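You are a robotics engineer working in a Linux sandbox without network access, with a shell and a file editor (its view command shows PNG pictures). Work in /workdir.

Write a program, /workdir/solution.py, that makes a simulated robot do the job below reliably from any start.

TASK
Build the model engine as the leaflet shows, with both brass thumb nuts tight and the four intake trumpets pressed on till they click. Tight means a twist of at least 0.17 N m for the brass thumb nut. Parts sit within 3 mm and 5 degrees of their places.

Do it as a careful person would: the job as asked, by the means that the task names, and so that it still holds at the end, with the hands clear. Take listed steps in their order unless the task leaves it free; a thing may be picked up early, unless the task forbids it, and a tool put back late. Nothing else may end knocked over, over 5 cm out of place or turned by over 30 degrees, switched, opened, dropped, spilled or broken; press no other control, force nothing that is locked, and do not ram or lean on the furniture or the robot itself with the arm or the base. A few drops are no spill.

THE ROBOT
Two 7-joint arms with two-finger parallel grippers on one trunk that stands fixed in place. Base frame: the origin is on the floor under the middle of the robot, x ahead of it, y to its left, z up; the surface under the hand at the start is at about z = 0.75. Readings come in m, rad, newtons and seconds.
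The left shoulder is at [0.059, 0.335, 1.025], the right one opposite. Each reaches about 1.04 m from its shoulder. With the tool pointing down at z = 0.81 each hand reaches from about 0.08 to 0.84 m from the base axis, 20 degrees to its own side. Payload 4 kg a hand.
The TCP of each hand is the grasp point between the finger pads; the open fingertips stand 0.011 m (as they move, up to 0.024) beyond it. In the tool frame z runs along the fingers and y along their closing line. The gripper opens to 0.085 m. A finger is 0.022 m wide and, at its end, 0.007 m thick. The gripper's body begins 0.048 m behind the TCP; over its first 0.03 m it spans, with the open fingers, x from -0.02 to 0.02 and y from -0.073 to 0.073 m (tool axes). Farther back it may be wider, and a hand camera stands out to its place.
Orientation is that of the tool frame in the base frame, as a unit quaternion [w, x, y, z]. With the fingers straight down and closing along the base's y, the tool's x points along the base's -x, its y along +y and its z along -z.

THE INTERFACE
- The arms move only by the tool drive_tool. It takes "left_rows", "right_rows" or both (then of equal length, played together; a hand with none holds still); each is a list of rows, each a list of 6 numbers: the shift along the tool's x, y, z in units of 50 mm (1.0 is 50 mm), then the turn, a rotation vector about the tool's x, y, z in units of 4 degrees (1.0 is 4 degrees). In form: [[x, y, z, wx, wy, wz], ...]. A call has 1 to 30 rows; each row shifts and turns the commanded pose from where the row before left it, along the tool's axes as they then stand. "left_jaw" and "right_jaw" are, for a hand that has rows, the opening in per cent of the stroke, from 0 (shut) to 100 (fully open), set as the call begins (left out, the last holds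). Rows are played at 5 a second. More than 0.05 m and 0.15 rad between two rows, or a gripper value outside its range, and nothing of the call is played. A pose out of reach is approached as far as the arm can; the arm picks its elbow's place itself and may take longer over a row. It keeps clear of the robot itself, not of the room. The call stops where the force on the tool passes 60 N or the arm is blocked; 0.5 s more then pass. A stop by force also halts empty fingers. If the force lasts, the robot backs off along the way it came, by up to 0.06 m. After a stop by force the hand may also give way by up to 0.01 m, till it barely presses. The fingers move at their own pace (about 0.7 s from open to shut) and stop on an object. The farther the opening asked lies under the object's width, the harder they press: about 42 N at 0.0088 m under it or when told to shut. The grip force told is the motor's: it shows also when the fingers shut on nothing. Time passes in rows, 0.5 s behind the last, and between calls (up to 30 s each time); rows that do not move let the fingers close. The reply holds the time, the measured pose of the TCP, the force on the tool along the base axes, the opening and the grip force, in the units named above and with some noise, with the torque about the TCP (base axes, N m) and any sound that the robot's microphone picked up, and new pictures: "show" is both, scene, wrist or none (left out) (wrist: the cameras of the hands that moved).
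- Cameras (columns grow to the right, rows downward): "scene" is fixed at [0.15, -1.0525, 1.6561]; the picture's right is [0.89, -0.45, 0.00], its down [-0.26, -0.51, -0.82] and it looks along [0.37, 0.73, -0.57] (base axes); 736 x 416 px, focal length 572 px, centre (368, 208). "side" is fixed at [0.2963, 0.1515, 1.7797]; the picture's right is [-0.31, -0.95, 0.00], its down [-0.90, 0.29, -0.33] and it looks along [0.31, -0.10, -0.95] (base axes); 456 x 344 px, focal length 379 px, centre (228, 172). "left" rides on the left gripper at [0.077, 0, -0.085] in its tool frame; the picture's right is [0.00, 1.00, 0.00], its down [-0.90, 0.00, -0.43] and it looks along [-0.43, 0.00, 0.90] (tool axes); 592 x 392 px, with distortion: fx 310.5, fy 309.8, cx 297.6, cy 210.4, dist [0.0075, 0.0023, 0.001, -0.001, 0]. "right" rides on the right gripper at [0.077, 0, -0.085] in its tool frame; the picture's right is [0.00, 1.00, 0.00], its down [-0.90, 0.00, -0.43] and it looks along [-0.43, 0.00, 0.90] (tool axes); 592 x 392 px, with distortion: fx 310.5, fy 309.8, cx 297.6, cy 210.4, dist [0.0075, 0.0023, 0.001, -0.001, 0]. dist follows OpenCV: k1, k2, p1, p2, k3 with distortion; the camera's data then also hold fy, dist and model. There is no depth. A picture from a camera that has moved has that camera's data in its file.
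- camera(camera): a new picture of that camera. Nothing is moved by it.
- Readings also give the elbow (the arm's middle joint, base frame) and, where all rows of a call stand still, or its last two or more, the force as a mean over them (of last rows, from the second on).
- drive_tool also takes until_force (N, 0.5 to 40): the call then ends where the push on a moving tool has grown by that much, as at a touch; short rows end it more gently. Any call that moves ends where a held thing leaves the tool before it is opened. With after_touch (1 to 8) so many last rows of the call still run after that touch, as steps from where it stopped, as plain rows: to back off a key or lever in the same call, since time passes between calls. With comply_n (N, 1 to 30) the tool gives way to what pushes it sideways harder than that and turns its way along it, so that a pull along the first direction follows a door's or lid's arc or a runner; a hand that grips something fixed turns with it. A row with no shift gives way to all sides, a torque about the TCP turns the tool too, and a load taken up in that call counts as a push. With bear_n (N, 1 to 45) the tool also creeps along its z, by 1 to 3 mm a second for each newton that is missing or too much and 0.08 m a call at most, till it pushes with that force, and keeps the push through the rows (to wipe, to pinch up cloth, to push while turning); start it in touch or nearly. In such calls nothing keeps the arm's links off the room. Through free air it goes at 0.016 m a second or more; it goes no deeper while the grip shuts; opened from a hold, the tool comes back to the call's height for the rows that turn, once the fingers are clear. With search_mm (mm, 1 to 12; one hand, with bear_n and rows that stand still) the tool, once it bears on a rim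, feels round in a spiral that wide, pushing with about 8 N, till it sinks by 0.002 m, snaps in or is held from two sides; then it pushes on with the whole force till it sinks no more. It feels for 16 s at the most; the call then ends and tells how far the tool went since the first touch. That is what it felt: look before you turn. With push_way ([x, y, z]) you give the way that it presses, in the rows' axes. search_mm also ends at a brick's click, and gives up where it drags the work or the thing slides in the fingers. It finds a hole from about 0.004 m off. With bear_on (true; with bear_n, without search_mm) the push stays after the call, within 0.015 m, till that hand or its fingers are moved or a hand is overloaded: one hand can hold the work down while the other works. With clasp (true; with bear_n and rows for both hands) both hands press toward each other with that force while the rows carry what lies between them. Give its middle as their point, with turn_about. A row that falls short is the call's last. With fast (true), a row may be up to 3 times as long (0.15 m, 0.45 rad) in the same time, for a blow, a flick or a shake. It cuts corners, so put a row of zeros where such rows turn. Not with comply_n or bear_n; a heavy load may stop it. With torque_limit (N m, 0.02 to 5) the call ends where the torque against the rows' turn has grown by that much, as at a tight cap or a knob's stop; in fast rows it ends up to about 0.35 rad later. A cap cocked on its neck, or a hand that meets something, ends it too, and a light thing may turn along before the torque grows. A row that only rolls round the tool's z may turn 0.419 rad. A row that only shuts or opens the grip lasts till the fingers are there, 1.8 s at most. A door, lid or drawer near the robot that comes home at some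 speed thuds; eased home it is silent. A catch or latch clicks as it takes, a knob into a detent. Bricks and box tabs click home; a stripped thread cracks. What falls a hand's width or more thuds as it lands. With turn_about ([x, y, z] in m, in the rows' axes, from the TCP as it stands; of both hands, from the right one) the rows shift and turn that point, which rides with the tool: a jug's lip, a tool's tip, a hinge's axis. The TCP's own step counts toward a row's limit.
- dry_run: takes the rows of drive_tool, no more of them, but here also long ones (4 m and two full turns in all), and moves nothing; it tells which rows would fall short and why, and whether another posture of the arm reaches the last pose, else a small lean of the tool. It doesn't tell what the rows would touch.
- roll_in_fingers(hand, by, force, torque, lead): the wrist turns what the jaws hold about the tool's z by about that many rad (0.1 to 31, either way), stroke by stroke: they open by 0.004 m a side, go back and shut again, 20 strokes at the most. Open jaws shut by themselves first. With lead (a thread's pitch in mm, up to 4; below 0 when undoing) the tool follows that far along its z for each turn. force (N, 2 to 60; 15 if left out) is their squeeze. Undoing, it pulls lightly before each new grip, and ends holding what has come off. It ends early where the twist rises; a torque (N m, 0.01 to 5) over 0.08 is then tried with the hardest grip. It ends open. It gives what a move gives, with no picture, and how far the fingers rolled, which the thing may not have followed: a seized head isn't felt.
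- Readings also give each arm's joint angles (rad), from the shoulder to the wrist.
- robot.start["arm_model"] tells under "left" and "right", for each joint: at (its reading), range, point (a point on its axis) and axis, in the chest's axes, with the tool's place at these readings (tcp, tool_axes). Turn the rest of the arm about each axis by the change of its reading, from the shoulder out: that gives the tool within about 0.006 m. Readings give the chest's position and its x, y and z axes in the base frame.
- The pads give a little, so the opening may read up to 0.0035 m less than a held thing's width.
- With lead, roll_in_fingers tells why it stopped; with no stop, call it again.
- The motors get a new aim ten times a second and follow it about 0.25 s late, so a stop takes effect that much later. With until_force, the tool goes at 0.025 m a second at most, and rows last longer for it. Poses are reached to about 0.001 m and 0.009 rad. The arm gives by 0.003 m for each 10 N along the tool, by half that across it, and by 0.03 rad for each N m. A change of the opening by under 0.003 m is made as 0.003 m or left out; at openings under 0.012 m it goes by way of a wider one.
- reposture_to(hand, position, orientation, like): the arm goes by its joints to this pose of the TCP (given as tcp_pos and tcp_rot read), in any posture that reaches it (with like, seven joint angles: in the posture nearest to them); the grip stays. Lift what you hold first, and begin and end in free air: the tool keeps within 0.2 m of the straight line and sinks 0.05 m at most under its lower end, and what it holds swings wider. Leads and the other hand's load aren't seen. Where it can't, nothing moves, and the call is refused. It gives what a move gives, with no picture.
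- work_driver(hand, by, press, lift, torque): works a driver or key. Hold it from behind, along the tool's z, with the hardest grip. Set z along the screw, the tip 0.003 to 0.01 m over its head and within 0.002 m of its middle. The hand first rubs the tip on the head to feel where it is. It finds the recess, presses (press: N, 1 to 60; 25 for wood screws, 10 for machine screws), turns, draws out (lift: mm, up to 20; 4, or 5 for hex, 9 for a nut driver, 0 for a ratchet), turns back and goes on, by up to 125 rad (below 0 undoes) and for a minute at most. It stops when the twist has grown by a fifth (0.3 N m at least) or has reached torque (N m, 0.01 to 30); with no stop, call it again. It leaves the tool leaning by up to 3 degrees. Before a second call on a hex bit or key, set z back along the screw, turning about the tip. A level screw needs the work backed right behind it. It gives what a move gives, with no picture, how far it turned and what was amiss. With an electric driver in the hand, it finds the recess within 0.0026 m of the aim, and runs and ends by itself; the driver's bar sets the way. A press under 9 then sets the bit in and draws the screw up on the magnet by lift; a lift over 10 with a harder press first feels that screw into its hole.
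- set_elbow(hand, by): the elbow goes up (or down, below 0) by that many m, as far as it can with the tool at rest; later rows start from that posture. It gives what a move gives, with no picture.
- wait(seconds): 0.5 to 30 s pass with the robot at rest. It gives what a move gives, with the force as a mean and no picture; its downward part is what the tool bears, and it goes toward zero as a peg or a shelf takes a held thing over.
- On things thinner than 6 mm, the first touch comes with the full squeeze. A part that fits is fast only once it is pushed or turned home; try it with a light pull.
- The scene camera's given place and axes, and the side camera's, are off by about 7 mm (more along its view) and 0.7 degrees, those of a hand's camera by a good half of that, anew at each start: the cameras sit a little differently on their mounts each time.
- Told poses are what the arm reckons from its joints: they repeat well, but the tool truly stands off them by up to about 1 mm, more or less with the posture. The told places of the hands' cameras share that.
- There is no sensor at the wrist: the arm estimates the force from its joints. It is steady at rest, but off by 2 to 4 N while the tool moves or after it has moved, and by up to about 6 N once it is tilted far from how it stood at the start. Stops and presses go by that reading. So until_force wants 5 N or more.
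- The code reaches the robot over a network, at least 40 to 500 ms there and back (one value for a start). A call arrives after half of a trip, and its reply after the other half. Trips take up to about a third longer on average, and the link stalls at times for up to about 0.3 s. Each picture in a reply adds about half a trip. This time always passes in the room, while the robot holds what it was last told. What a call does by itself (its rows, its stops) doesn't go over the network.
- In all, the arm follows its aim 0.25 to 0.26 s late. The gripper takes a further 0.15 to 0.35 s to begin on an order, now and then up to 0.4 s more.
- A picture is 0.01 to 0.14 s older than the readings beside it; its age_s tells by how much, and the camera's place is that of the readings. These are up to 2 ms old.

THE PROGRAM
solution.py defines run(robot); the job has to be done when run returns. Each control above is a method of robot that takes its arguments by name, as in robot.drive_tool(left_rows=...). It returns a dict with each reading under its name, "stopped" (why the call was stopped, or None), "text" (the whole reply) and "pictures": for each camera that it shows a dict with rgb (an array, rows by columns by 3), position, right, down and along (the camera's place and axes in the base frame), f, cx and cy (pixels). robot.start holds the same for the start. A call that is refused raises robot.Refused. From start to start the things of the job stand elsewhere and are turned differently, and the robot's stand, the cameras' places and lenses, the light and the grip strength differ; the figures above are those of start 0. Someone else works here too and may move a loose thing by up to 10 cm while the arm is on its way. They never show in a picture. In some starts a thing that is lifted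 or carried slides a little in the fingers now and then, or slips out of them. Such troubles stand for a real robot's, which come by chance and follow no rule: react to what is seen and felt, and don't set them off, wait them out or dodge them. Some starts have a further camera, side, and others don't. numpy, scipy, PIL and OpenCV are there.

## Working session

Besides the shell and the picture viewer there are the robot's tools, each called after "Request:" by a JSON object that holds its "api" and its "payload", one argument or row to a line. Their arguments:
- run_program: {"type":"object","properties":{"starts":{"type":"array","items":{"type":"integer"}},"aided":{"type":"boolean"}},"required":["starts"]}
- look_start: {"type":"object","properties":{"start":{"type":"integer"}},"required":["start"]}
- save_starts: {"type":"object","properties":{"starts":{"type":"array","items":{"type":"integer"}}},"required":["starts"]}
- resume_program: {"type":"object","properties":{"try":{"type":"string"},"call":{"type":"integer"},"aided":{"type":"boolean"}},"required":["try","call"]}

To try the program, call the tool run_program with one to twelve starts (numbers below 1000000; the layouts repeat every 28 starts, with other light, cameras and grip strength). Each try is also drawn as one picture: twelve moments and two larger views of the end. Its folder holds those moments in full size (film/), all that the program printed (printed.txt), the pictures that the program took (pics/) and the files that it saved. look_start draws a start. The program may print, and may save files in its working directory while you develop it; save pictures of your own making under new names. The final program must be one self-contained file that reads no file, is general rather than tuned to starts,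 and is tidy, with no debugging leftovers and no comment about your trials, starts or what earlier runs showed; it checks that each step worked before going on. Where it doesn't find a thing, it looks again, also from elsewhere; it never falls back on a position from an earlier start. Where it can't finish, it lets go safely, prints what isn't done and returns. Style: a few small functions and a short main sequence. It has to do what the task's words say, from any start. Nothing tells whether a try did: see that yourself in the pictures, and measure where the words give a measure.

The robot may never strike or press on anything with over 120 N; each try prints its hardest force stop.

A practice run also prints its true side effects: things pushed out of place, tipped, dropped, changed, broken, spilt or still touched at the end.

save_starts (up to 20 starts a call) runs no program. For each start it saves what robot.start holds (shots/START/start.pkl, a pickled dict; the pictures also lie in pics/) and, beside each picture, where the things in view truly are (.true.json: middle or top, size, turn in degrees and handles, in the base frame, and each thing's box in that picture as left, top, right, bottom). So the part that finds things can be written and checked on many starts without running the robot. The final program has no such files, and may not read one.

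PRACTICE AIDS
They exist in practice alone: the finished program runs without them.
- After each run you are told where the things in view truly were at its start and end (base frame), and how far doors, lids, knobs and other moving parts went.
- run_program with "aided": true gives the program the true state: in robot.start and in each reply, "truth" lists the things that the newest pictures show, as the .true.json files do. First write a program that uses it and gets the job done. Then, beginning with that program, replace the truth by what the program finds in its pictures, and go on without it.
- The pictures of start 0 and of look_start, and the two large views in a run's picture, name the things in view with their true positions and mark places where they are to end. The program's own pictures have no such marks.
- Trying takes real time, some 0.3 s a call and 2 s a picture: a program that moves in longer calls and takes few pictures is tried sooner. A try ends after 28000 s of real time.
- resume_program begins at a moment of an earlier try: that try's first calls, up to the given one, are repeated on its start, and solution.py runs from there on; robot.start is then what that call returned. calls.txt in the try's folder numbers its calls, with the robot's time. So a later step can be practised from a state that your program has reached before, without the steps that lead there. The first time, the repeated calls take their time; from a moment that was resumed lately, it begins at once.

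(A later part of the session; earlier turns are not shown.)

```bash
cd /workdir/dev; cat src/2_vision.py
```

```text
# ---------------------------------------------------------------- seeing

MOUNT = frame(77, 0, -84.3, pitch=-25.5) @ frame(yaw=90)  # a hand camera in its tool's frame
ON_TABLE = (20, 20, 0.3, 0.05, 0.05, 20)  # how far a fit may shift and turn a thing, per axis


def grain(image):
    """Edge directions as complex numbers of the doubled angle, of length near 1 on a clear edge."""
    shade = cv2.GaussianBlur(np.log(np.float32(image) + 15), (0, 0), 0.8)
    gx, gy = (cv2.Sobel(shade, -1, dx, 1 - dx, scale=1 / 8) for dx in (1, 0))
    xx, yy, xy = (cv2.transform(a * b, np.ones((1, 3))) for a, b in ((gx, gx), (gy, gy), (gx, gy)))
    return (xx - yy + 2j * xy) / (xx + yy + 0.004)


class View:
    """One picture of a hand camera, with the place it was taken from."""

    def __init__(self, picture, hand):
        self.hand, self.width = hand, hand.width
        self.lens = np.array([[picture["f"], 0, picture["cx"]],
                              [0, picture.get("fy", picture["f"]), picture["cy"]], [0, 0, 1]])
        bent = np.array(picture.get("dist", np.zeros(5)), float)
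        self.image = cv2.undistort(np.array(picture["rgb"], np.uint8), self.lens, bent)
        axes = np.c_[picture["right"], picture["down"], picture["along"]]
        self.tool = rigid(Rotation.from_matrix(axes), 1000 * np.array(picture["position"])) @ inv(MOUNT)
        self.blockers = [(gripper_shape(round(self.width - 2)), self.tool)]

    @property
    def camera(self):
        return self.tool @ self.hand.mount

    @cached_property
    def grain(self):
        return grain(self.image)

    def hue(self):
        shade = np.log(np.float32(self.image) + 10)
        return cv2.transform(shade, np.array([[-1, 0, 1], [1, -1, 0], [0, 1, -1], [-1, 0, 1]], float))

    @cached_property
    def tint(self):
        """How grey, red, golden and blue each pixel is beside the wooden table, in per cent."""
        return np.uint8(100 * np.clip((self.hue() - self.hand.wood - (0.1, 0.1, 0.1, 0.42)) / 0.22, 0, 1))

    def pixels(self, points):
        """Where points of the camera's frame show."""
        return points[..., :2] / np.maximum(points[..., 2:], 1) * self.lens.diagonal()[:2] + self.lens[:2, 2]

    def shows(self, points, others=()):
        """Which points of the base frame lie in the picture with nothing in front of them."""
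        spots = self.pixels(moved(inv(self.camera), points))
        seen = ((spots > 6) & (spots < np.subtract(self.image.shape[1::-1], 7))).all(1)
        for shape, pose in [*self.blockers, *others]:
            back = inv(pose)
            seen[seen] = ~shape.hides(moved(back, points[seen]), moved(back, self.camera[:3, 3]))
        return seen

    def edges(self, shape, pose, others=()):
        points, ways = shape.edges(moved(inv(pose), self.camera[:3, 3]))
        seen = self.shows(moved(pose, points), others)
        return points[seen], ways[seen]

    def trace(self, edges, pose):
        """The pixels of model edges and the unit vectors across them."""
        to_camera = inv(self.camera) @ pose
        spots = self.pixels(moved(to_camera, edges[0]))
        along = self.pixels(moved(to_camera, edges[0] + 0.1 * edges[1])) - spots
        return spots, along[:, ::-1] * (1, -1) / (norm(along, axis=1, keepdims=True) + 1e-9)

    def sample(self, spots, image=None):
        spots = spots.astype(np.float32)
        return np.float32(cv2.remap(self.image if image is None else image, spots[..., 0], spots[..., 1],
                                    cv2.INTER_CUBIC, borderMode=cv2.BORDER_REPLICATE))

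    def agreement(self, edges, pose):
        """For each model edge point, how well the picture's edges run along it: -1 to 1."""
        spots, across = self.trace(edges, pose)
        column, row = np.clip(np.rint(spots), 0, np.subtract(self.image.shape[1::-1], 1)).astype(int).T
        return (self.grain[row, column] * (across @ (1, -1j)) ** 2).real

    def miscolour(self, shape, pose, others=()):
        """For each of the model's colour probes in sight, how wrong the picture's tint is: 0 to 1."""
        points, (which, wanted) = moved(pose, shape.probes[:, :3]), shape.probes[:, 3:].T
        tints = self.sample(self.pixels(moved(inv(self.camera), points))[None], self.tint)[0] / 100
        return abs(which.astype(int).choose(tints.T) - wanted)[self.shows(points, others)]

    def measure(self, edges, pose, reach):
        """Pixels from each model edge point to the picture's edge, their weights, and
        how each point's pixel follows a step of the thing."""
        spots, across = self.trace(edges, pose)
        steps = np.arange(-reach - 1, reach + 1.1, 0.5)
        strip = spots[:, None] + steps[:, None] * across[:, None]
        colour = sum(self.sample(strip + k * across[:, None, ::-1] * (1, -1)) for k in (-1, 0, 1)) / 3
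        slope = norm(colour[:, 2:] - colour[:, :-2], axis=2)
        peaks = (slope[:, 1:-1] >= slope[:, :-2]) & (slope[:, 1:-1] > slope[:, 2:])
        liking = peaks * np.sqrt(slope[:, 1:-1]) * np.exp(-(steps[2:-2] / reach) ** 2)
        best, rows = liking.argmax(1), np.arange(len(spots))
        before, peak, after = (slope[rows, best + k] for k in range(3))
        miss = steps[best + 2] + 0.25 * (before - after) / np.minimum(before - 2 * peak + after, -1e-6)
        weight = peaks.any(1) * np.clip((peak - 3) / 17, 0, 1)
        to_camera = inv(self.camera) @ pose
        points, gain = moved(to_camera, edges[0]), across * self.lens.diagonal()[:2]
        pull = np.c_[gain, -(gain * points[:, :2]).sum(1) / points[:, 2]] / points[:, 2:] @ to_camera[:3, :3]
        return np.where(weight > 0, miss, 0), weight, np.c_[pull, np.radians(np.cross(edges[0], pull))]


def solve(miss, weight, slopes, reach, stiffness, drift):
    """The step that best explains the misses, outliers aside, against a spring to the first guess."""
    step = np.zeros(len(stiffness))
    for _ in range(6):
        trust = weight / (1 + ((miss - slopes @ step) / (0.2 * reach)) ** 2) / 4
        firmness = slopes.T @ (trust[:, None] * slopes) + stiffness
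        step = np.linalg.solve(firmness, slopes.T @ (trust * miss) - stiffness @ drift)
    return step


def sightings(shape, pose, views, others=()):
    found = [(view, view.edges(shape, pose, others)) for view in views]
    return [(view, edges) for view, edges in found if len(edges[0]) > 5]


def rating(shape, agreement, miscolour):
    return (agreement + shape.bonus) * np.maximum(1.2 - 1.2 / max(float(shape.probes[:, 4].mean()), 0.5) * miscolour, 0)


def likeness(shape, pose, views, others=()):
    """How well the pictures' edges bear out a thing at this pose: about 0 for not at all, 1 at best."""
    lines = [view.agreement(edges, pose) for view, edges in sightings(shape, pose, views, others)]
    return np.concatenate(lines + [np.zeros(10)]).mean()


def match(shape, pose, views, others=()):
    """The same by edges and colour together, for a thing on the table."""
    wrong = [view.miscolour(shape, pose, others) for view in views]
    return rating(shape, likeness(shape, pose, views, others), np.concatenate(wrong + [[1]]).mean())


def fit(shape, guess, views, play=ON_TABLE, others=(), axes=None, reaches=(9, 5, 3, 2, 2)):
    """The pose near the guess at which the model's edges lie on the pictures'.
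    The play is about the given axes; without them, about the guess's own."""
    pose = guess
    basis = np.kron(np.eye(2), np.eye(3) if axes is None else guess[:3, :3].T @ axes[:3, :3])
    stiffness = basis @ np.diag(np.power(play, -2.0)) @ basis.T
    for turn, reach in enumerate(reaches):
        if turn in (0, 2):
            seen = sightings(shape, pose, views, others)
        if not seen:
            break
        parts = map(np.concatenate, zip(*[view.measure(edges, pose, reach) for view, edges in seen]))
        pose = pose @ nudge(solve(*parts, reach, stiffness, as_step(inv(guess) @ pose)))
    return pose


def best_fit(shape, guesses, views, play, others=(), axes=None):
    """The likeness and pose of the best fit from these guesses, of which the first has a lead."""
    poses = [fit(shape, guess, views, play, others, axes) for guess in guesses]
    scores = np.array([likeness(shape, pose, views, others) for pose in poses])
    best = np.argmax(scores + 0.12 * (np.arange(len(poses)) == 0))
    return scores[best], poses[best]


def calibrate(views, shape=None, pose=None, reaches=(5, 3, 2, 2)):
    """Fits the cameras' mounts to their hands' own fingers and, if given, to a thing on the table."""
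    hands = list({view.hand.name: view.hand for view in views}.values())
    stiffness = np.diag(np.power((20.0, 20, 20, 2, 2, 2) * len(hands) + (20, 20, 0.02, 0.02, 0.02, 20), -2))
    for reach in reaches:
        rows = []
        for view in views:
            marks = pad_edges(view.width).marks
            targets = [((marks[:, :3], marks[:, 3:6]), view.tool, 0)]
            targets += [(edges, pose, 1) for _, edges in sightings(shape, pose, [view])] if shape else []
            for edges, place, is_free in targets:
                miss, weight, slopes = view.measure(edges, place, reach)
                link = inv(view.camera) @ place
                pull, twist = slopes[:, :3] @ link[:3, :3].T, slopes[:, 3:] @ link[:3, :3].T
                twist = twist + np.radians(np.cross(link[:3, 3], pull))
                by_mounts = np.kron([hand is view.hand for hand in hands], np.c_[-pull, -twist])
                rows.append((miss, weight, np.c_[by_mounts, is_free * slopes]))
        drift = np.concatenate([as_step(inv(MOUNT) @ hand.mount) for hand in hands] + [np.zeros(6)])
        steps = solve(*map(np.concatenate, zip(*rows)), reach, stiffness, drift).reshape(-1, 6)
        for hand, step in zip(hands, steps):
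            hand.mount = hand.mount @ nudge(step)
        pose = pose @ nudge(steps[-1]) if shape else None


def find_mount(hand, views):
    """A first calibration from the fingers alone, wherever the camera sits on its mount."""
    pads = [(view, np.split(pad_edges(view.width).marks[::2, :6], 2, axis=1)) for view in views]

    def fitness(mount):
        hand.mount = mount
        return np.mean([view.agreement(edges, view.tool).mean() for view, edges in pads])

    def refined(mount):
        hand.mount = mount
        calibrate(views, reaches=(6, 4, 3, 2, 2))
        return hand.mount

    shifts = product(np.arange(-10, 10.1, 1.25), np.arange(-10, 10.1, 2.5), np.arange(-12, 12.1, 4))
    mounts = sorted((MOUNT @ frame(*shift) for shift in shifts), key=fitness)
    hand.mount = max(map(refined, mounts[-8:]), key=fitness)


def flattened(image, warp, size):
    return cv2.warpPerspective(image, warp, size, flags=cv2.WARP_INVERSE_MAP | cv2.INTER_LINEAR)


class PlanView:
    """Several views laid over each other at any height, to search a stretch of the table or of a higher floor."""
    CELL, LAYER, WAYS, RIM = 1.5, 5, 8, 80

    def __init__(self, views, area, others=(), floor=TABLE):
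        self.views, self.others, self.floor, self.corner = views, others, floor, np.array(area[::2], float)
        self.size = tuple(int(np.ptp(span) / self.CELL) for span in (area[:2], area[2:]))
        self.layers = {}

    @cached_property
    def masks(self):
        """For each view, a small picture of how much each pixel counts."""
        masks = []
        for view in self.views:
            columns, rows = np.meshgrid(*(np.arange(0, n, 4) for n in view.image.shape[1::-1]))
            rays = np.c_[columns.ravel(), rows.ravel(), np.ones(rows.size)] @ inv(view.lens).T
            fall = np.maximum(-rays @ view.camera[2, :3], 0.01)
            on_floor = moved(view.camera, rays * ((view.camera[2, 3] - self.floor) / fall)[:, None])
            free = view.shows(on_floor, self.others).reshape(rows.shape)
            steep = (fall / norm(rays, axis=1)).reshape(rows.shape)
            masks.append((cv2.erode(free.astype(np.uint8), np.ones((3, 3))) * steep ** 2).astype(np.float32))
        return masks

    def layer(self, index):
        """Maps in per cent of what lies at this height: one for each edge direction, then the tints."""
        if index not in self.layers:
            total = np.zeros((*self.size[::-1], 6), np.float32)
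            plane = np.array([[self.CELL, 0, self.corner[0]], [0, self.CELL, self.corner[1]],
                              [0, 0, self.floor + index * self.LAYER], [0, 0, 1]])
            for view, mask in zip(self.views, self.masks):
                warp = view.lens @ inv(view.camera)[:3] @ plane
                weight = flattened(mask, np.diag([0.25, 0.25, 1]) @ warp, self.size)
                x, y, w, h = cv2.boundingRect((weight > 0).astype(np.uint8))
                if w > 4 and h > 4:
                    warp = warp @ [[1, 0, x], [0, 1, y], [0, 0, 1]]
                    lines, tint = grain(flattened(view.image, warp, (w, h))), flattened(view.tint, warp, (w, h))
                    maps = np.dstack([100 * lines.real, 100 * lines.imag, tint[..., :3], np.ones((h, w), np.uint8)])
                    total[y:y + h, x:x + w] += maps * weight[y:y + h, x:x + w, None]
            real, imaginary, *tints = np.moveaxis(total[..., :5] / (total[..., 5:] + 0.1), 2, 0)
            angles = np.arange(self.WAYS, dtype=np.float32) * 2 * np.pi / self.WAYS
            maps = [real * np.cos(angle) + imaginary * np.sin(angle) for angle in angles] + tints
            self.layers[index] = [np.pad(np.rint(one).astype(np.int16), self.RIM) for one in maps]
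        return self.layers[index]

    def under(self, point, which):
        """One of the maps, shifted so that each cell holds what lies at this offset from it."""
        x, y = np.rint(point[:2] / self.CELL).astype(int) + self.RIM
        return self.layer(round(point[2] / self.LAYER))[which][y:y + self.size[1], x:x + self.size[0]]

    def search(self, shape, lie, yaws, count):
        """The likeliest poses of a thing that lies so on the floor, turned by one of the yaws.
        If those go all round, each place is given both ways round, as the two look much alike."""
        points, ways = shape.edges(moved(inv(lie), 1e4 * Z))
        level = np.flatnonzero((abs(ways @ lie[2, :3]) < 0.5) & (moved(lie, points)[:, 2] > 4))
        level = level[np.linspace(0, len(level) - 1, min(len(level), 90)).astype(int)]
        best, best_yaw = np.zeros(self.size[::-1], np.float32), np.zeros(self.size[::-1])
        for yaw in yaws:
            pose, (lines, wrong) = frame(yaw=yaw) @ lie, np.zeros((2, *best.shape), np.int16)
            for point, way in zip(moved(pose, points[level]), ways[level] @ pose[:3, :3].T):
                lines += self.under(point, round((heading(way) + 90) * self.WAYS / 180) % self.WAYS)
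            for point, (which, wanted) in zip(moved(pose, shape.probes[:, :3]), shape.probes[:, 3:]):
                if wanted or self.floor == TABLE:
                    wrong += abs(self.under(point, self.WAYS + int(which)) - 100 * int(wanted))
            score = rating(shape, lines / np.float32(100 * len(level)), wrong / np.float32(100 * len(shape.probes)))
            best_yaw[score > best] = yaw
            best = np.maximum(best, score)
        peaks = np.argwhere((best > 0) & (best == cv2.dilate(best, np.ones((7, 7)))))
        peaks = peaks[np.argsort(-best[tuple(peaks.T)])[:count]]
        return [frame(*self.corner + self.CELL * peak[::-1], self.floor, best_yaw[tuple(peak)] + flip) @ lie
                for peak in peaks for flip in range(0, max(yaws) + 1, 180)]

    def clutter(self):
        """Points on whatever else is on the table: other kits and the leaning leaflets."""
        def maps(index):
            return [one[self.RIM:-self.RIM, self.RIM:-self.RIM] for one in self.layer(index)[self.WAYS:]]

        def points(mask, z):
            cells = 4 * np.argwhere(mask[::4, ::4])[:, ::-1]
            return np.c_[self.corner + self.CELL * cells, np.full(len(cells), z)]

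        found, filled = [], True
        for index in range(10):
            filled &= cv2.blur(np.max(maps(index), axis=0), (3, 3)) > 70
            found.append(points(filled, TABLE + index * self.LAYER))
        found = [layer[layer[:, 0] < 770] for layer in found]
        grey, other = maps(0)[0], cv2.blur(np.max(maps(0), axis=0), (41, 21))
        edge = cv2.blur(np.roll(grey, -3, 1) - np.roll(grey, 3, 1), (1, 31))
        feet = points((edge > 45) & (np.roll(other, -22, 1) > 55), TABLE)
        found += [feet[feet[:, 0] > 750] + (0.53 * z, 0, z) for z in range(0, 260, 15)]
        return np.vstack(found)
```

```bash
cd /workdir/dev; cat src/3_parts.py; cat src/4_hands.py
```

```text
# ---------------------------------------------------------------- the parts

DOWN = frame(pitch=180)  # fingers down, camera on the robot's side


@dataclass(eq=False)
class Grip:
    held: np.ndarray   # the part's pose in the tool's frame
    width: float
    final: bool        # whether the part can be fitted to the engine in this grip
    cost: float = 0
    spare: float = 13  # how much wider than the part the fingers open

    @property
    def opening(self):
        return self.width + self.spare


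@dataclass(eq=False)
class Lie:
    """A way in which a part may rest on the table."""
    pose: np.ndarray
    yaws: range  # at which it is searched for
    play: tuple = ON_TABLE
    fallen: Shape = None  # its model then, if only a fall leaves it so


@dataclass(eq=False)
class Kind:
    """A kind of part: its model, and how it may lie and be taken."""
    name: str
    shape: Shape
    lies: list                                 # the handiest first
    grips: list = field(default_factory=list)
    twins: list = field(default_factory=list)  # turns that leave it as it is
    rocks: list = field(default_factory=list)  # leans that the closing fingers may give it
    ends: tuple = None                         # x, y and height at which to push a long part along
    stages: int = 1                            # in how many of the lies it may be put down


@dataclass(eq=False)
class Part:
    kind: Kind
    lie: Lie
    pose: np.ndarray

    @property
    def shape(self):
        return self.lie.fallen or self.kind.shape

    def reaches_into(self, other):
        middles = moved(inv(other.pose) @ self.pose, self.kind.shape.solids[:, :3])
        return other.kind.shape.gap(middles).min() < 0

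    def is_clear_of(self, others):
        """The posts of the shafts' rest may stand between a shaft's webs, so they do not count."""
        return not any(self.reaches_into(other) or other.reaches_into(self)
                       for other in others if REST not in (self.kind, other.kind))

    def floats(self, others):
        """Whether neither the table nor one of the others bears it."""
        skin = moved(self.pose, self.kind.shape.skin)
        return skin[:, 2].min() > TABLE + 3 and all(
            other.kind.shape.gap(moved(inv(other.pose), skin)).min() > 8 for other in others)


@dataclass(eq=False)
class Step:
    """One part's way onto the engine, in the crankcase's frame."""
    kind: Kind
    seat: tuple
    level: float      # the height that the fingertips have to stay above
    entry: float      # the part's height just before it meets what guides it
    aside: float = 0  # how far off to look from, if the part hides its seat
    face: Shape = None  # colours that show it is there, where the engine has like edges without it
    force: float = 15
    nudges: tuple = ((0, 0), (1, 0), (-1, 0), (0, 1), (0, -1))  # tried in turn where it does not go in


def turned(pose, step, play=ON_TABLE, span=360, fallen=None):
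    return [Lie(pose, range(0, span, step), play, fallen)]


def upright(pose=np.eye(4), fallen=None):
    return [Lie(pose, range(1), ON_TABLE[:5] + (0.01,), fallen)]


def grips(tips, floor, width, tilts, final, lie=np.eye(4), **more):
    """Grips from above on a part that lies so, tilted about the closing line by each of the tilts.
    The fingertips are at tips, or as much higher as keeps their corners above the floor."""
    found = []
    for tilt, yaw in product(tilts, (0, 180)):
        height = max(tips[2], floor + 11 * abs(np.sin(np.radians(tilt))))
        tool = frame(*tips[:2], height, pitch=tilt) @ frame(yaw=yaw) @ DOWN @ frame(z=-tip_depth(width))
        found.append(Grip(inv(tool) @ lie, width, abs(tilt) <= final, **more))
    return found


def rocking(y, z):
    return [frame(y=y, z=z, roll=roll) @ frame(y=-y, z=-z) for roll in both(10)]


def with_tumbles(kind, width, height, depth):
    """Adds a long box's lies after a fall, and grips so deep that right it by way of standing it on end."""
    on_side, over = frame(0, height / 2, width / 2, roll=90), frame(z=height, roll=180)
    kind.lies += [Lie(frame(-height / 2, 0, 78, pitch=90), range(0), fallen=kind.shape)]
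    kind.lies += turned(on_side, 3, fallen=kind.shape) + turned(over, 3, span=180, fallen=kind.shape)
    for lie, across, top in ((frame(), width, height), (on_side, height, width), (over, width, height)):
        kind.grips += grips((0, 0, top - depth), 3, across, (0, -40, 40, -50, 50), -1, lie, cost=6)
    return replace(kind, stages=3)


SLOPING = (20, 20, 8, 0.01, 8, 20)  # a shaft lies on the table, on a wooden rest or half on each
LYING, TOPPLED = frame(-14, 0, 9.9, pitch=85.2), frame(-21, 0, 9.2, pitch=87.5)  # a liner, a trumpet
ON_RIM = frame(-10, 0, 12.4, pitch=90)                                           # a nut
TILTS = (0, -10, 10, -20, 20, -30, 30)
FLIPS = [frame(), frame(yaw=180)]
ROLLS = [frame(roll=roll) for roll in TILTS]
SPINS = [frame(yaw=yaw) for yaw in range(0, 360, 15)]

BLOCK = with_tumbles(Kind("cylinder block", block(), turned(frame(), 3, span=180),
                          grips((0, 0, 12), 4, 35.6, TILTS, 20) + grips((0, 0, 24), 4, 35.6, TILTS[:3], 20, cost=8),
                          FLIPS, rocking(0, 25), (78, 0, 18)), 35.6, 40, 15)
HEAD = Kind("cylinder head", head(), turned(frame(), 3),
            grips((0, -10.7, 4), 2, 57, TILTS, 20) + grips((0, 0, 22), 21, 58, TILTS[:3], -1, frame(yaw=90), cost=4),
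            [frame()], rocking(-10.7, 14), (78, -5, 8))
COVER = with_tumbles(Kind("cam cover", cover(), turned(frame(), 3, span=180),
                          grips((0, 0, 10), 9, 35, TILTS, 20), FLIPS, rocking(0, 17), (78, 0, 10)), 35, 24, 24)
CRANKSHAFT = Kind("crankshaft", crankshaft(),
                  turned(frame(z=13.5, pitch=-2.4), 3, SLOPING) + turned(frame(z=24), 3, SLOPING),
                  [grip for x in (14, 0, 28) for grip in grips((x, 0, -5), -8, 23.5, TILTS, 10, cost=abs(x - 14) / 10)],
                  ROLLS, ends=(88, 0, 9))
CAMSHAFT = Kind("camshaft", camshaft(),
                [Lie(frame(z=z), range(0, 180, 4), play)
                 for z, play in ((5.8, ON_TABLE), (11, SLOPING), (19, SLOPING))],
                grips((0, 0, -4), -4, 12, TILTS, 10, spare=8)
                + grips((40, 0, -4), -4, 12, (0, 20, 40), -1, spare=8, cost=12),
                [flip @ roll for flip in FLIPS for roll in ROLLS], ends=(51, 0, 2))
LINER = Kind("cylinder liner", liner(),
             upright() + turned(LYING, 10, fallen=fallen_liner(True))
             + upright(frame(z=28, pitch=180), fallen_liner(False)),
             grips((0, 0, 20), 2, 24, TILTS, 20)
             + grips((3, 0, 2), 2, 24, (35, 45, 55), -1, LYING)
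             + grips((-5, 0, 2), 2, 19.8, (0, -20), -1, LYING)
             + grips((0, 0, 2), 2, 19.8, (-45, -55), -1, LYING)
             + grips((0, 0, 2), 2, 28, (0, -20, 20), -1, frame(yaw=90) @ LYING), SPINS, stages=2)
NUT = Kind("thumb nut", thumb_nut(),
           upright() + turned(ON_RIM, 10, fallen=fallen_nut()) + upright(frame(z=15, pitch=180), fallen_nut()),
           grips((0, 0, 3), 2, 25, TILTS, 0)
           + grips((0, 0, 2), 2, 25, (0, 40, 50), -1, ON_RIM)
           + grips((-3.8, 0, 0), 1, 25, (-40, -50), -1, ON_RIM), SPINS, stages=2)
TRUMPET = Kind("intake trumpet", trumpet(), upright() + turned(TOPPLED, 10),
               grips((0, 0, 32), 2, 22, TILTS, 0)
               + grips((-7, 0, 2), 2, 14.2, (35, 45, 55), 0, TOPPLED)
               + grips((-3, 0, 2), 2, 14.2, TILTS, -1, TOPPLED)
               + grips((0, 0, 2), 2, 42, (20, -20, 30, -30), -1, frame(yaw=90) @ TOPPLED), SPINS, stages=2)

REST = Kind("shafts' rest", shaft_rest(), turned(frame(), 3))

OVER_STUDS = STUD_TOP + 5
MARGINS = (-58, -28, 0, 28, 58), both(13)  # places on block, head and cover that are clear of all holes
STEPS = [Step(CRANKSHAFT, (0, 0, 39), DECK, DECK + 20),
         Step(BLOCK, (0, 0, DECK), DECK, OVER_STUDS, 50, Shape().paint(*MARGINS, [38], BLUE)),
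         *[Step(LINER, (x, 0, BLOCK_TOP - 28), BLOCK_TOP, BLOCK_TOP + 6,
                face=Shape().paint(both(7), both(7), [28], NOT_BLUE)) for x in CYLINDERS],
         Step(HEAD, (0, 0, BLOCK_TOP), BLOCK_TOP, OVER_STUDS, 55, Shape().paint(*MARGINS, [0], NOT_BLUE)),
         Step(CAMSHAFT, (0, 0, HEAD_TOP + 10.3), HEAD_TOP, HEAD_TOP + 22, 45,
              nudges=((4, 0), (-4, 0), (0, 1.5), (0, -1.5), (8, 0), (-8, 0))),
         Step(COVER, (0, 0, HEAD_TOP), HEAD_TOP, OVER_STUDS, 50, Shape().paint(*MARGINS, [20], RED)),
         *[Step(NUT, (x, y, COVER_TOP), COVER_TOP, OVER_STUDS) for x, y in STUDS],
         *[Step(TRUMPET, (x, SPIGOT_ROW, HEAD_TOP), HEAD_TOP, COVER_TOP + 4, force=10) for x in CYLINDERS]]


def candidates(wanted, plan, known=(), fallen=None):
    """(match, part) for the places where the views seem to show the wanted parts, best first.
    Those of the fallen kind may lie in any way."""
    found = []
    for kind, lie in [(kind, lie) for kind in wanted for lie in kind.lies if kind is fallen or not lie.fallen]:
        shape = lie.fallen or kind.shape
        is_elusive = kind is REST or (lie.fallen and not kind.ends)
        guesses = plan.search(shape, lie.pose, lie.yaws, 2 * wanted[kind] + (8 if is_elusive else 2))
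        for guess in guesses + [part.pose for part in known if part.lie is lie]:
            pose = fit(shape, guess, plan.views, lie.play, plan.others, frame(yaw=heading(guess[:3, 0])), (5, 3, 2, 2))
            found.append((match(shape, pose, plan.views, plan.others), Part(kind, lie, pose)))
    return sorted(found, key=lambda entry: -entry[0])


# ---------------------------------------------------------------- moving

CRUISE = TABLE + 230  # the TCP's height on the way, clear of the studs with any part in hand
LOW = 60              # how high a part is carried over the table and the things on it
UPPER_ARM, FOREARM, WRIST = 421, 314, 309  # the last from the wrist's middle to the TCP
ROLL = (-330, 3)      # how far the wrist's last joint can roll the tool
AT_EASE = [0, 0.3, -0.3, 1.6, 0.1, 1.3, 2]  # joint angles with neither shoulder nor wrist turned over


class Trouble(Exception):
    """A step did not go as it should."""


def upward(tool):
    """The way nearest to straight up in which the fingers slide off what they straddle."""
    way = Z - tool[:3, 1] * tool[2, 1]
    return way / norm(way)


def backed(tool, by):
    return shifted(tool, by * upward(tool))


class Hand:
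    """One arm with its gripper and camera."""

    def __init__(self, robot, name):
        self.robot, self.name, self.side = robot, name, 1 if name == "right" else -1
        self.shoulder = np.array([59, -330 * self.side, 1025])
        self.rest = frame(390, -530 * self.side, 1030, -90 * self.side) @ DOWN
        self.mount, self.wood = MOUNT, np.zeros(4)
        self.skew = np.eye(4)         # the camera's reckoning of the tool against the arm's
        self.part = self.grip = None  # what it holds, and how
        self.clicked = False
        self.note(robot.start)
        self.aim = self.pose

    def note(self, reply):
        """Takes in a reply's readings, and its picture if there is one."""
        read = {key[len(self.name) + 1:]: value for key, value in reply.items() if key.startswith(self.name)}
        told = rigid(Rotation.from_quat(np.roll(read["tcp_rot"], -1)), 1000 * np.array(read["tcp_pos"]))
        self.width, self.joints = 1000 * read["gripper_width"], list(read["joint angles"])
        picture = (reply.get("pictures") or {}).get(self.name)
        if picture:
            self.view = View(picture, self)
            self.skew = inv(told) @ self.view.tool
        self.pose, self.reply, self.push = told @ self.skew, reply, read["wrist_force"][2]
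        self.clicked |= any(sound in reply["text"] for sound in ("snap", "click"))

    def bearing(self, poses):
        return heading(poses[..., :3, 3] - self.shoulder)

    def roll_at(self, poses, near=np.mean(ROLL)):
        """The tool's roll at these poses, counted as the wrist's last joint does."""
        x, z = poses[..., :3, 0], poses[..., :3, 2]
        roll = self.side * (heading(-x - z * x[..., 2:] / (1.0001 - z[..., 2:])) - self.bearing(poses))
        return (roll - near + 180) % 360 + near - 180

    def strain(self, poses):
        """How hard these poses are for the arm: near 0 if easy, infinite if out of its range.
        The wrist has to stay bent downward, since it may turn over where it is straight."""
        z, roll = poses[..., :3, 2], self.roll_at(poses)
        out = poses[..., :3, 3] - WRIST * z - self.shoulder
        far, level = norm(out, axis=-1), norm(out[..., :2], axis=-1)
        fold = np.arccos(np.clip((FOREARM ** 2 + far ** 2 - UPPER_ARM ** 2) / (2 * FOREARM * far), -1, 1))
        slope, ahead = np.arctan2(out[..., 2], level) - fold, (z * out)[..., :2].sum(-1) / level
        bend = np.degrees(np.arcsin(np.clip(ahead * np.sin(slope) - z[..., 2] * np.cos(slope), -1, 1)))
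        bend = np.where(ahead * np.cos(slope) + z[..., 2] * np.sin(slope) > 0, bend, 180 - bend)
        cramped = np.maximum(0, far - 670) + np.maximum(0, 250 - out[..., 0]) + 4 * np.maximum(0, abs(bend - 60) - 32)
        cost = cramped / 15 + far / 600 + 6 * (1 + z[..., 2]) + abs(roll + 110) / 200
        in_range = (280 < far) & (far < 728) & (8 < bend) & (bend < 108) & (ROLL[0] < roll) & (roll < ROLL[1])
        return np.where(in_range & (z[..., 2] < -0.55), cost, np.inf)

    def route(self, *stops, pace=(48, 7.2)):
        """Poses at most a pace apart (mm, degrees) from the present aim through the stops."""
        def posture(pose, roll):
            lean = Rotation.align_vectors([pose[:3, 2]], [-Z])[0].as_rotvec(degrees=True)
            return np.r_[pose[:3, 3], lean[:2], self.bearing(pose) + self.side * roll]

        poses, a = [], posture(self.aim, self.roll_at(self.aim, np.degrees(self.joints[6]) - 160))
        for b in [posture(stop, self.roll_at(stop)) for stop in stops]:
            count = int(max(norm((b - a)[:3]) / pace[0], norm((b - a)[3:]) / pace[1])) + 1
            for x, y, z, *lean, yaw in np.linspace(a, b, count + 1)[1:]:
                poses.append(nudge([x, y, z, *lean, 0]) @ frame(yaw=yaw) @ DOWN)
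            a = b
        return poses

    def line(self, by, pace=40):
        """Poses that shift the aim straight by so much."""
        count = int(norm(by) / pace) + 1
        return [shifted(self.aim, np.multiply(by, (k + 1) / count)) for k in range(count)]

    def high(self, pose, height=CRUISE):
        """The pose lifted to this height at least, and drawn in as far as reach and leaflets ask.
        Fingers that point back at the shoulder are turned straight down, as the wrist asks up there."""
        pose = shifted(pose, (min(0, 730 - pose[0, 3]), 0, max(0, height - pose[2, 3])))
        if height and pose[:3, 2] @ frame(yaw=self.bearing(pose))[:3, 0] < -0.3:
            pose = pose @ rigid(Rotation.align_vectors([-pose[2, :3]], [Z])[0], (0, 0, 0))
        out = moved(pose, -WRIST * Z) - self.shoulder
        spare = min(1, np.sqrt(max(710 ** 2 - out[2] ** 2, 0)) / norm(out[:2]))
        return shifted(pose, (spare - 1) * out * (1, 1, 0))

    def rows(self, poses):
        steps = [as_step(inv(a) @ b) for a, b in zip([self.aim, *poses], poses)]
        return {self.name + "_rows": (np.array(steps) / [50, 50, 50, 4, 4, 4]).tolist()}

    def can_follow(self, *stops):
        poses = self.route(*stops, pace=(500, 60))
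        return len(poses) <= 30 and "fall short" not in self.robot.dry_run(**self.rows(poses))["text"]

    def order(self, poses, opening=None):
        """The arguments of a drive through the poses."""
        order, self.aim = self.rows(poses), poses[-1]
        if opening is not None:
            order[self.name + "_jaw"] = float(np.clip(opening / 0.853, 0, 100))
        return order

    def drive(self, poses, opening=None, look=False, **options):
        """Plays the poses, with a picture at the end if asked; returns why that was stopped, if it was."""
        poses = poses + poses[-1:] * look
        for first in range(0, len(poses), 30):
            show = "wrist" if look and first + 30 >= len(poses) else "none"
            self.note(self.robot.drive_tool(**self.order(poses[first:first + 30], opening), show=show, **options))
            is_short = self.reply["stopped"] or "out of reach" in self.reply["text"]
            if is_short:
                self.aim = self.pose
            if self.part and self.width < self.grip.width - 5:
                name, self.part = self.part.kind.name, None
                raise Trouble(f"the {name} slipped out of the fingers")
            if is_short:
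                return self.reply["stopped"]

    def go(self, *stops, **options):
        """Moves through free air."""
        if self.drive(self.route(*stops), **options) or norm(as_step(inv(stops[-1]) @ self.pose)) > 8:
            raise Trouble(f"the {self.name} hand did not get where it was sent")

    def travel(self, pose, **options):
        self.go(self.high(self.pose), self.high(pose), pose, **options)

    def carry(self, pose, engine, **options):
        """Travels with a part, no higher than the engine and the wrist ask, so that it would not fall far."""
        load = np.r_[hand_shape(round(self.width)).skin, moved(self.grip.held, self.part.kind.shape.skin)]
        way, lifts = [self.aim, *self.route(self.high(self.aim, 0), self.high(pose, 0), pose, pace=(30, 7))], []
        for stop in way:
            points = moved(inv(engine) @ stop, load)
            floor = np.where((abs(points[:, :2]) < (120, 66)).all(1), OVER_STUDS + 6, LOW)
            ups = (floor - points[:, 2]).max(initial=0) + np.arange(0, 161, 20)
            strains = self.strain(np.array([shifted(stop, up * Z) for up in ups]))
            lifts.append(ups[np.argmin(np.minimum(strains, 50) + ups / 8)])
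        self.go(*map(shifted, way, np.outer(maximum_filter1d(lifts, 3), Z)), pose, **options)

    def park(self):
        if apart(self.pose, self.rest) > 20:
            self.travel(self.rest)

    def withdraw(self):
        """Lifts the hand clear from wherever it is, and sets the arm right if a joint has turned over."""
        self.aim = self.pose
        if self.pose[2, 3] < CRUISE - 50:
            self.rise(CRUISE - 40 - self.pose[2, 3])
        self.drive(self.route(self.high(self.pose)))
        if self.joints[1] < 0 or abs(self.joints[4]) > 2 or self.joints[5] < 0:
            turn = np.roll(Rotation.from_matrix(self.rest[:3, :3]).as_quat(), 1)
            self.note(self.robot.reposture_to(hand=self.name, position=list(self.rest[:3, 3] / 1000),
                                              orientation=list(turn), like=AT_EASE))
            self.aim = self.pose

    def settle(self, pose, within=0.5):
        """Corrects small misses, which the joints' friction leaves, until the tool is at the pose."""
        for _ in range(4):
            miss = as_step(inv(self.pose) @ pose)
            if norm(np.r_[pose[:3, :3] @ miss[:3] * (1, 1, 0.5), miss[3:] * 1.2]) < within:
                break
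            count = int(max(norm(miss[:3]) / 40, norm(miss[3:]) / 7)) + 1
            self.drive([self.aim @ nudge(miss * (k + 1) / count) for k in range(count)])

    def lower(self, height, force=12, way=Z):
        """Goes down to this height of the TCP or till it meets that force; returns how far above it ends."""
        self.drive(self.line(way * (height - self.pose[2, 3]) / way[2], 8), until_force=force)
        return self.pose[2, 3] - height

    def rise(self, by, **options):
        self.drive(self.line(by * upward(self.aim), 20), **options)

    def jaws(self, opening):
        self.drive([self.aim], opening)

    def ease(self):
        """Takes off the push with which the tool bears on something."""
        if self.pose[2, 3] > self.aim[2, 3] + 1.5:
            self.drive(self.line((self.pose[2, 3] - self.aim[2, 3]) * Z))
```

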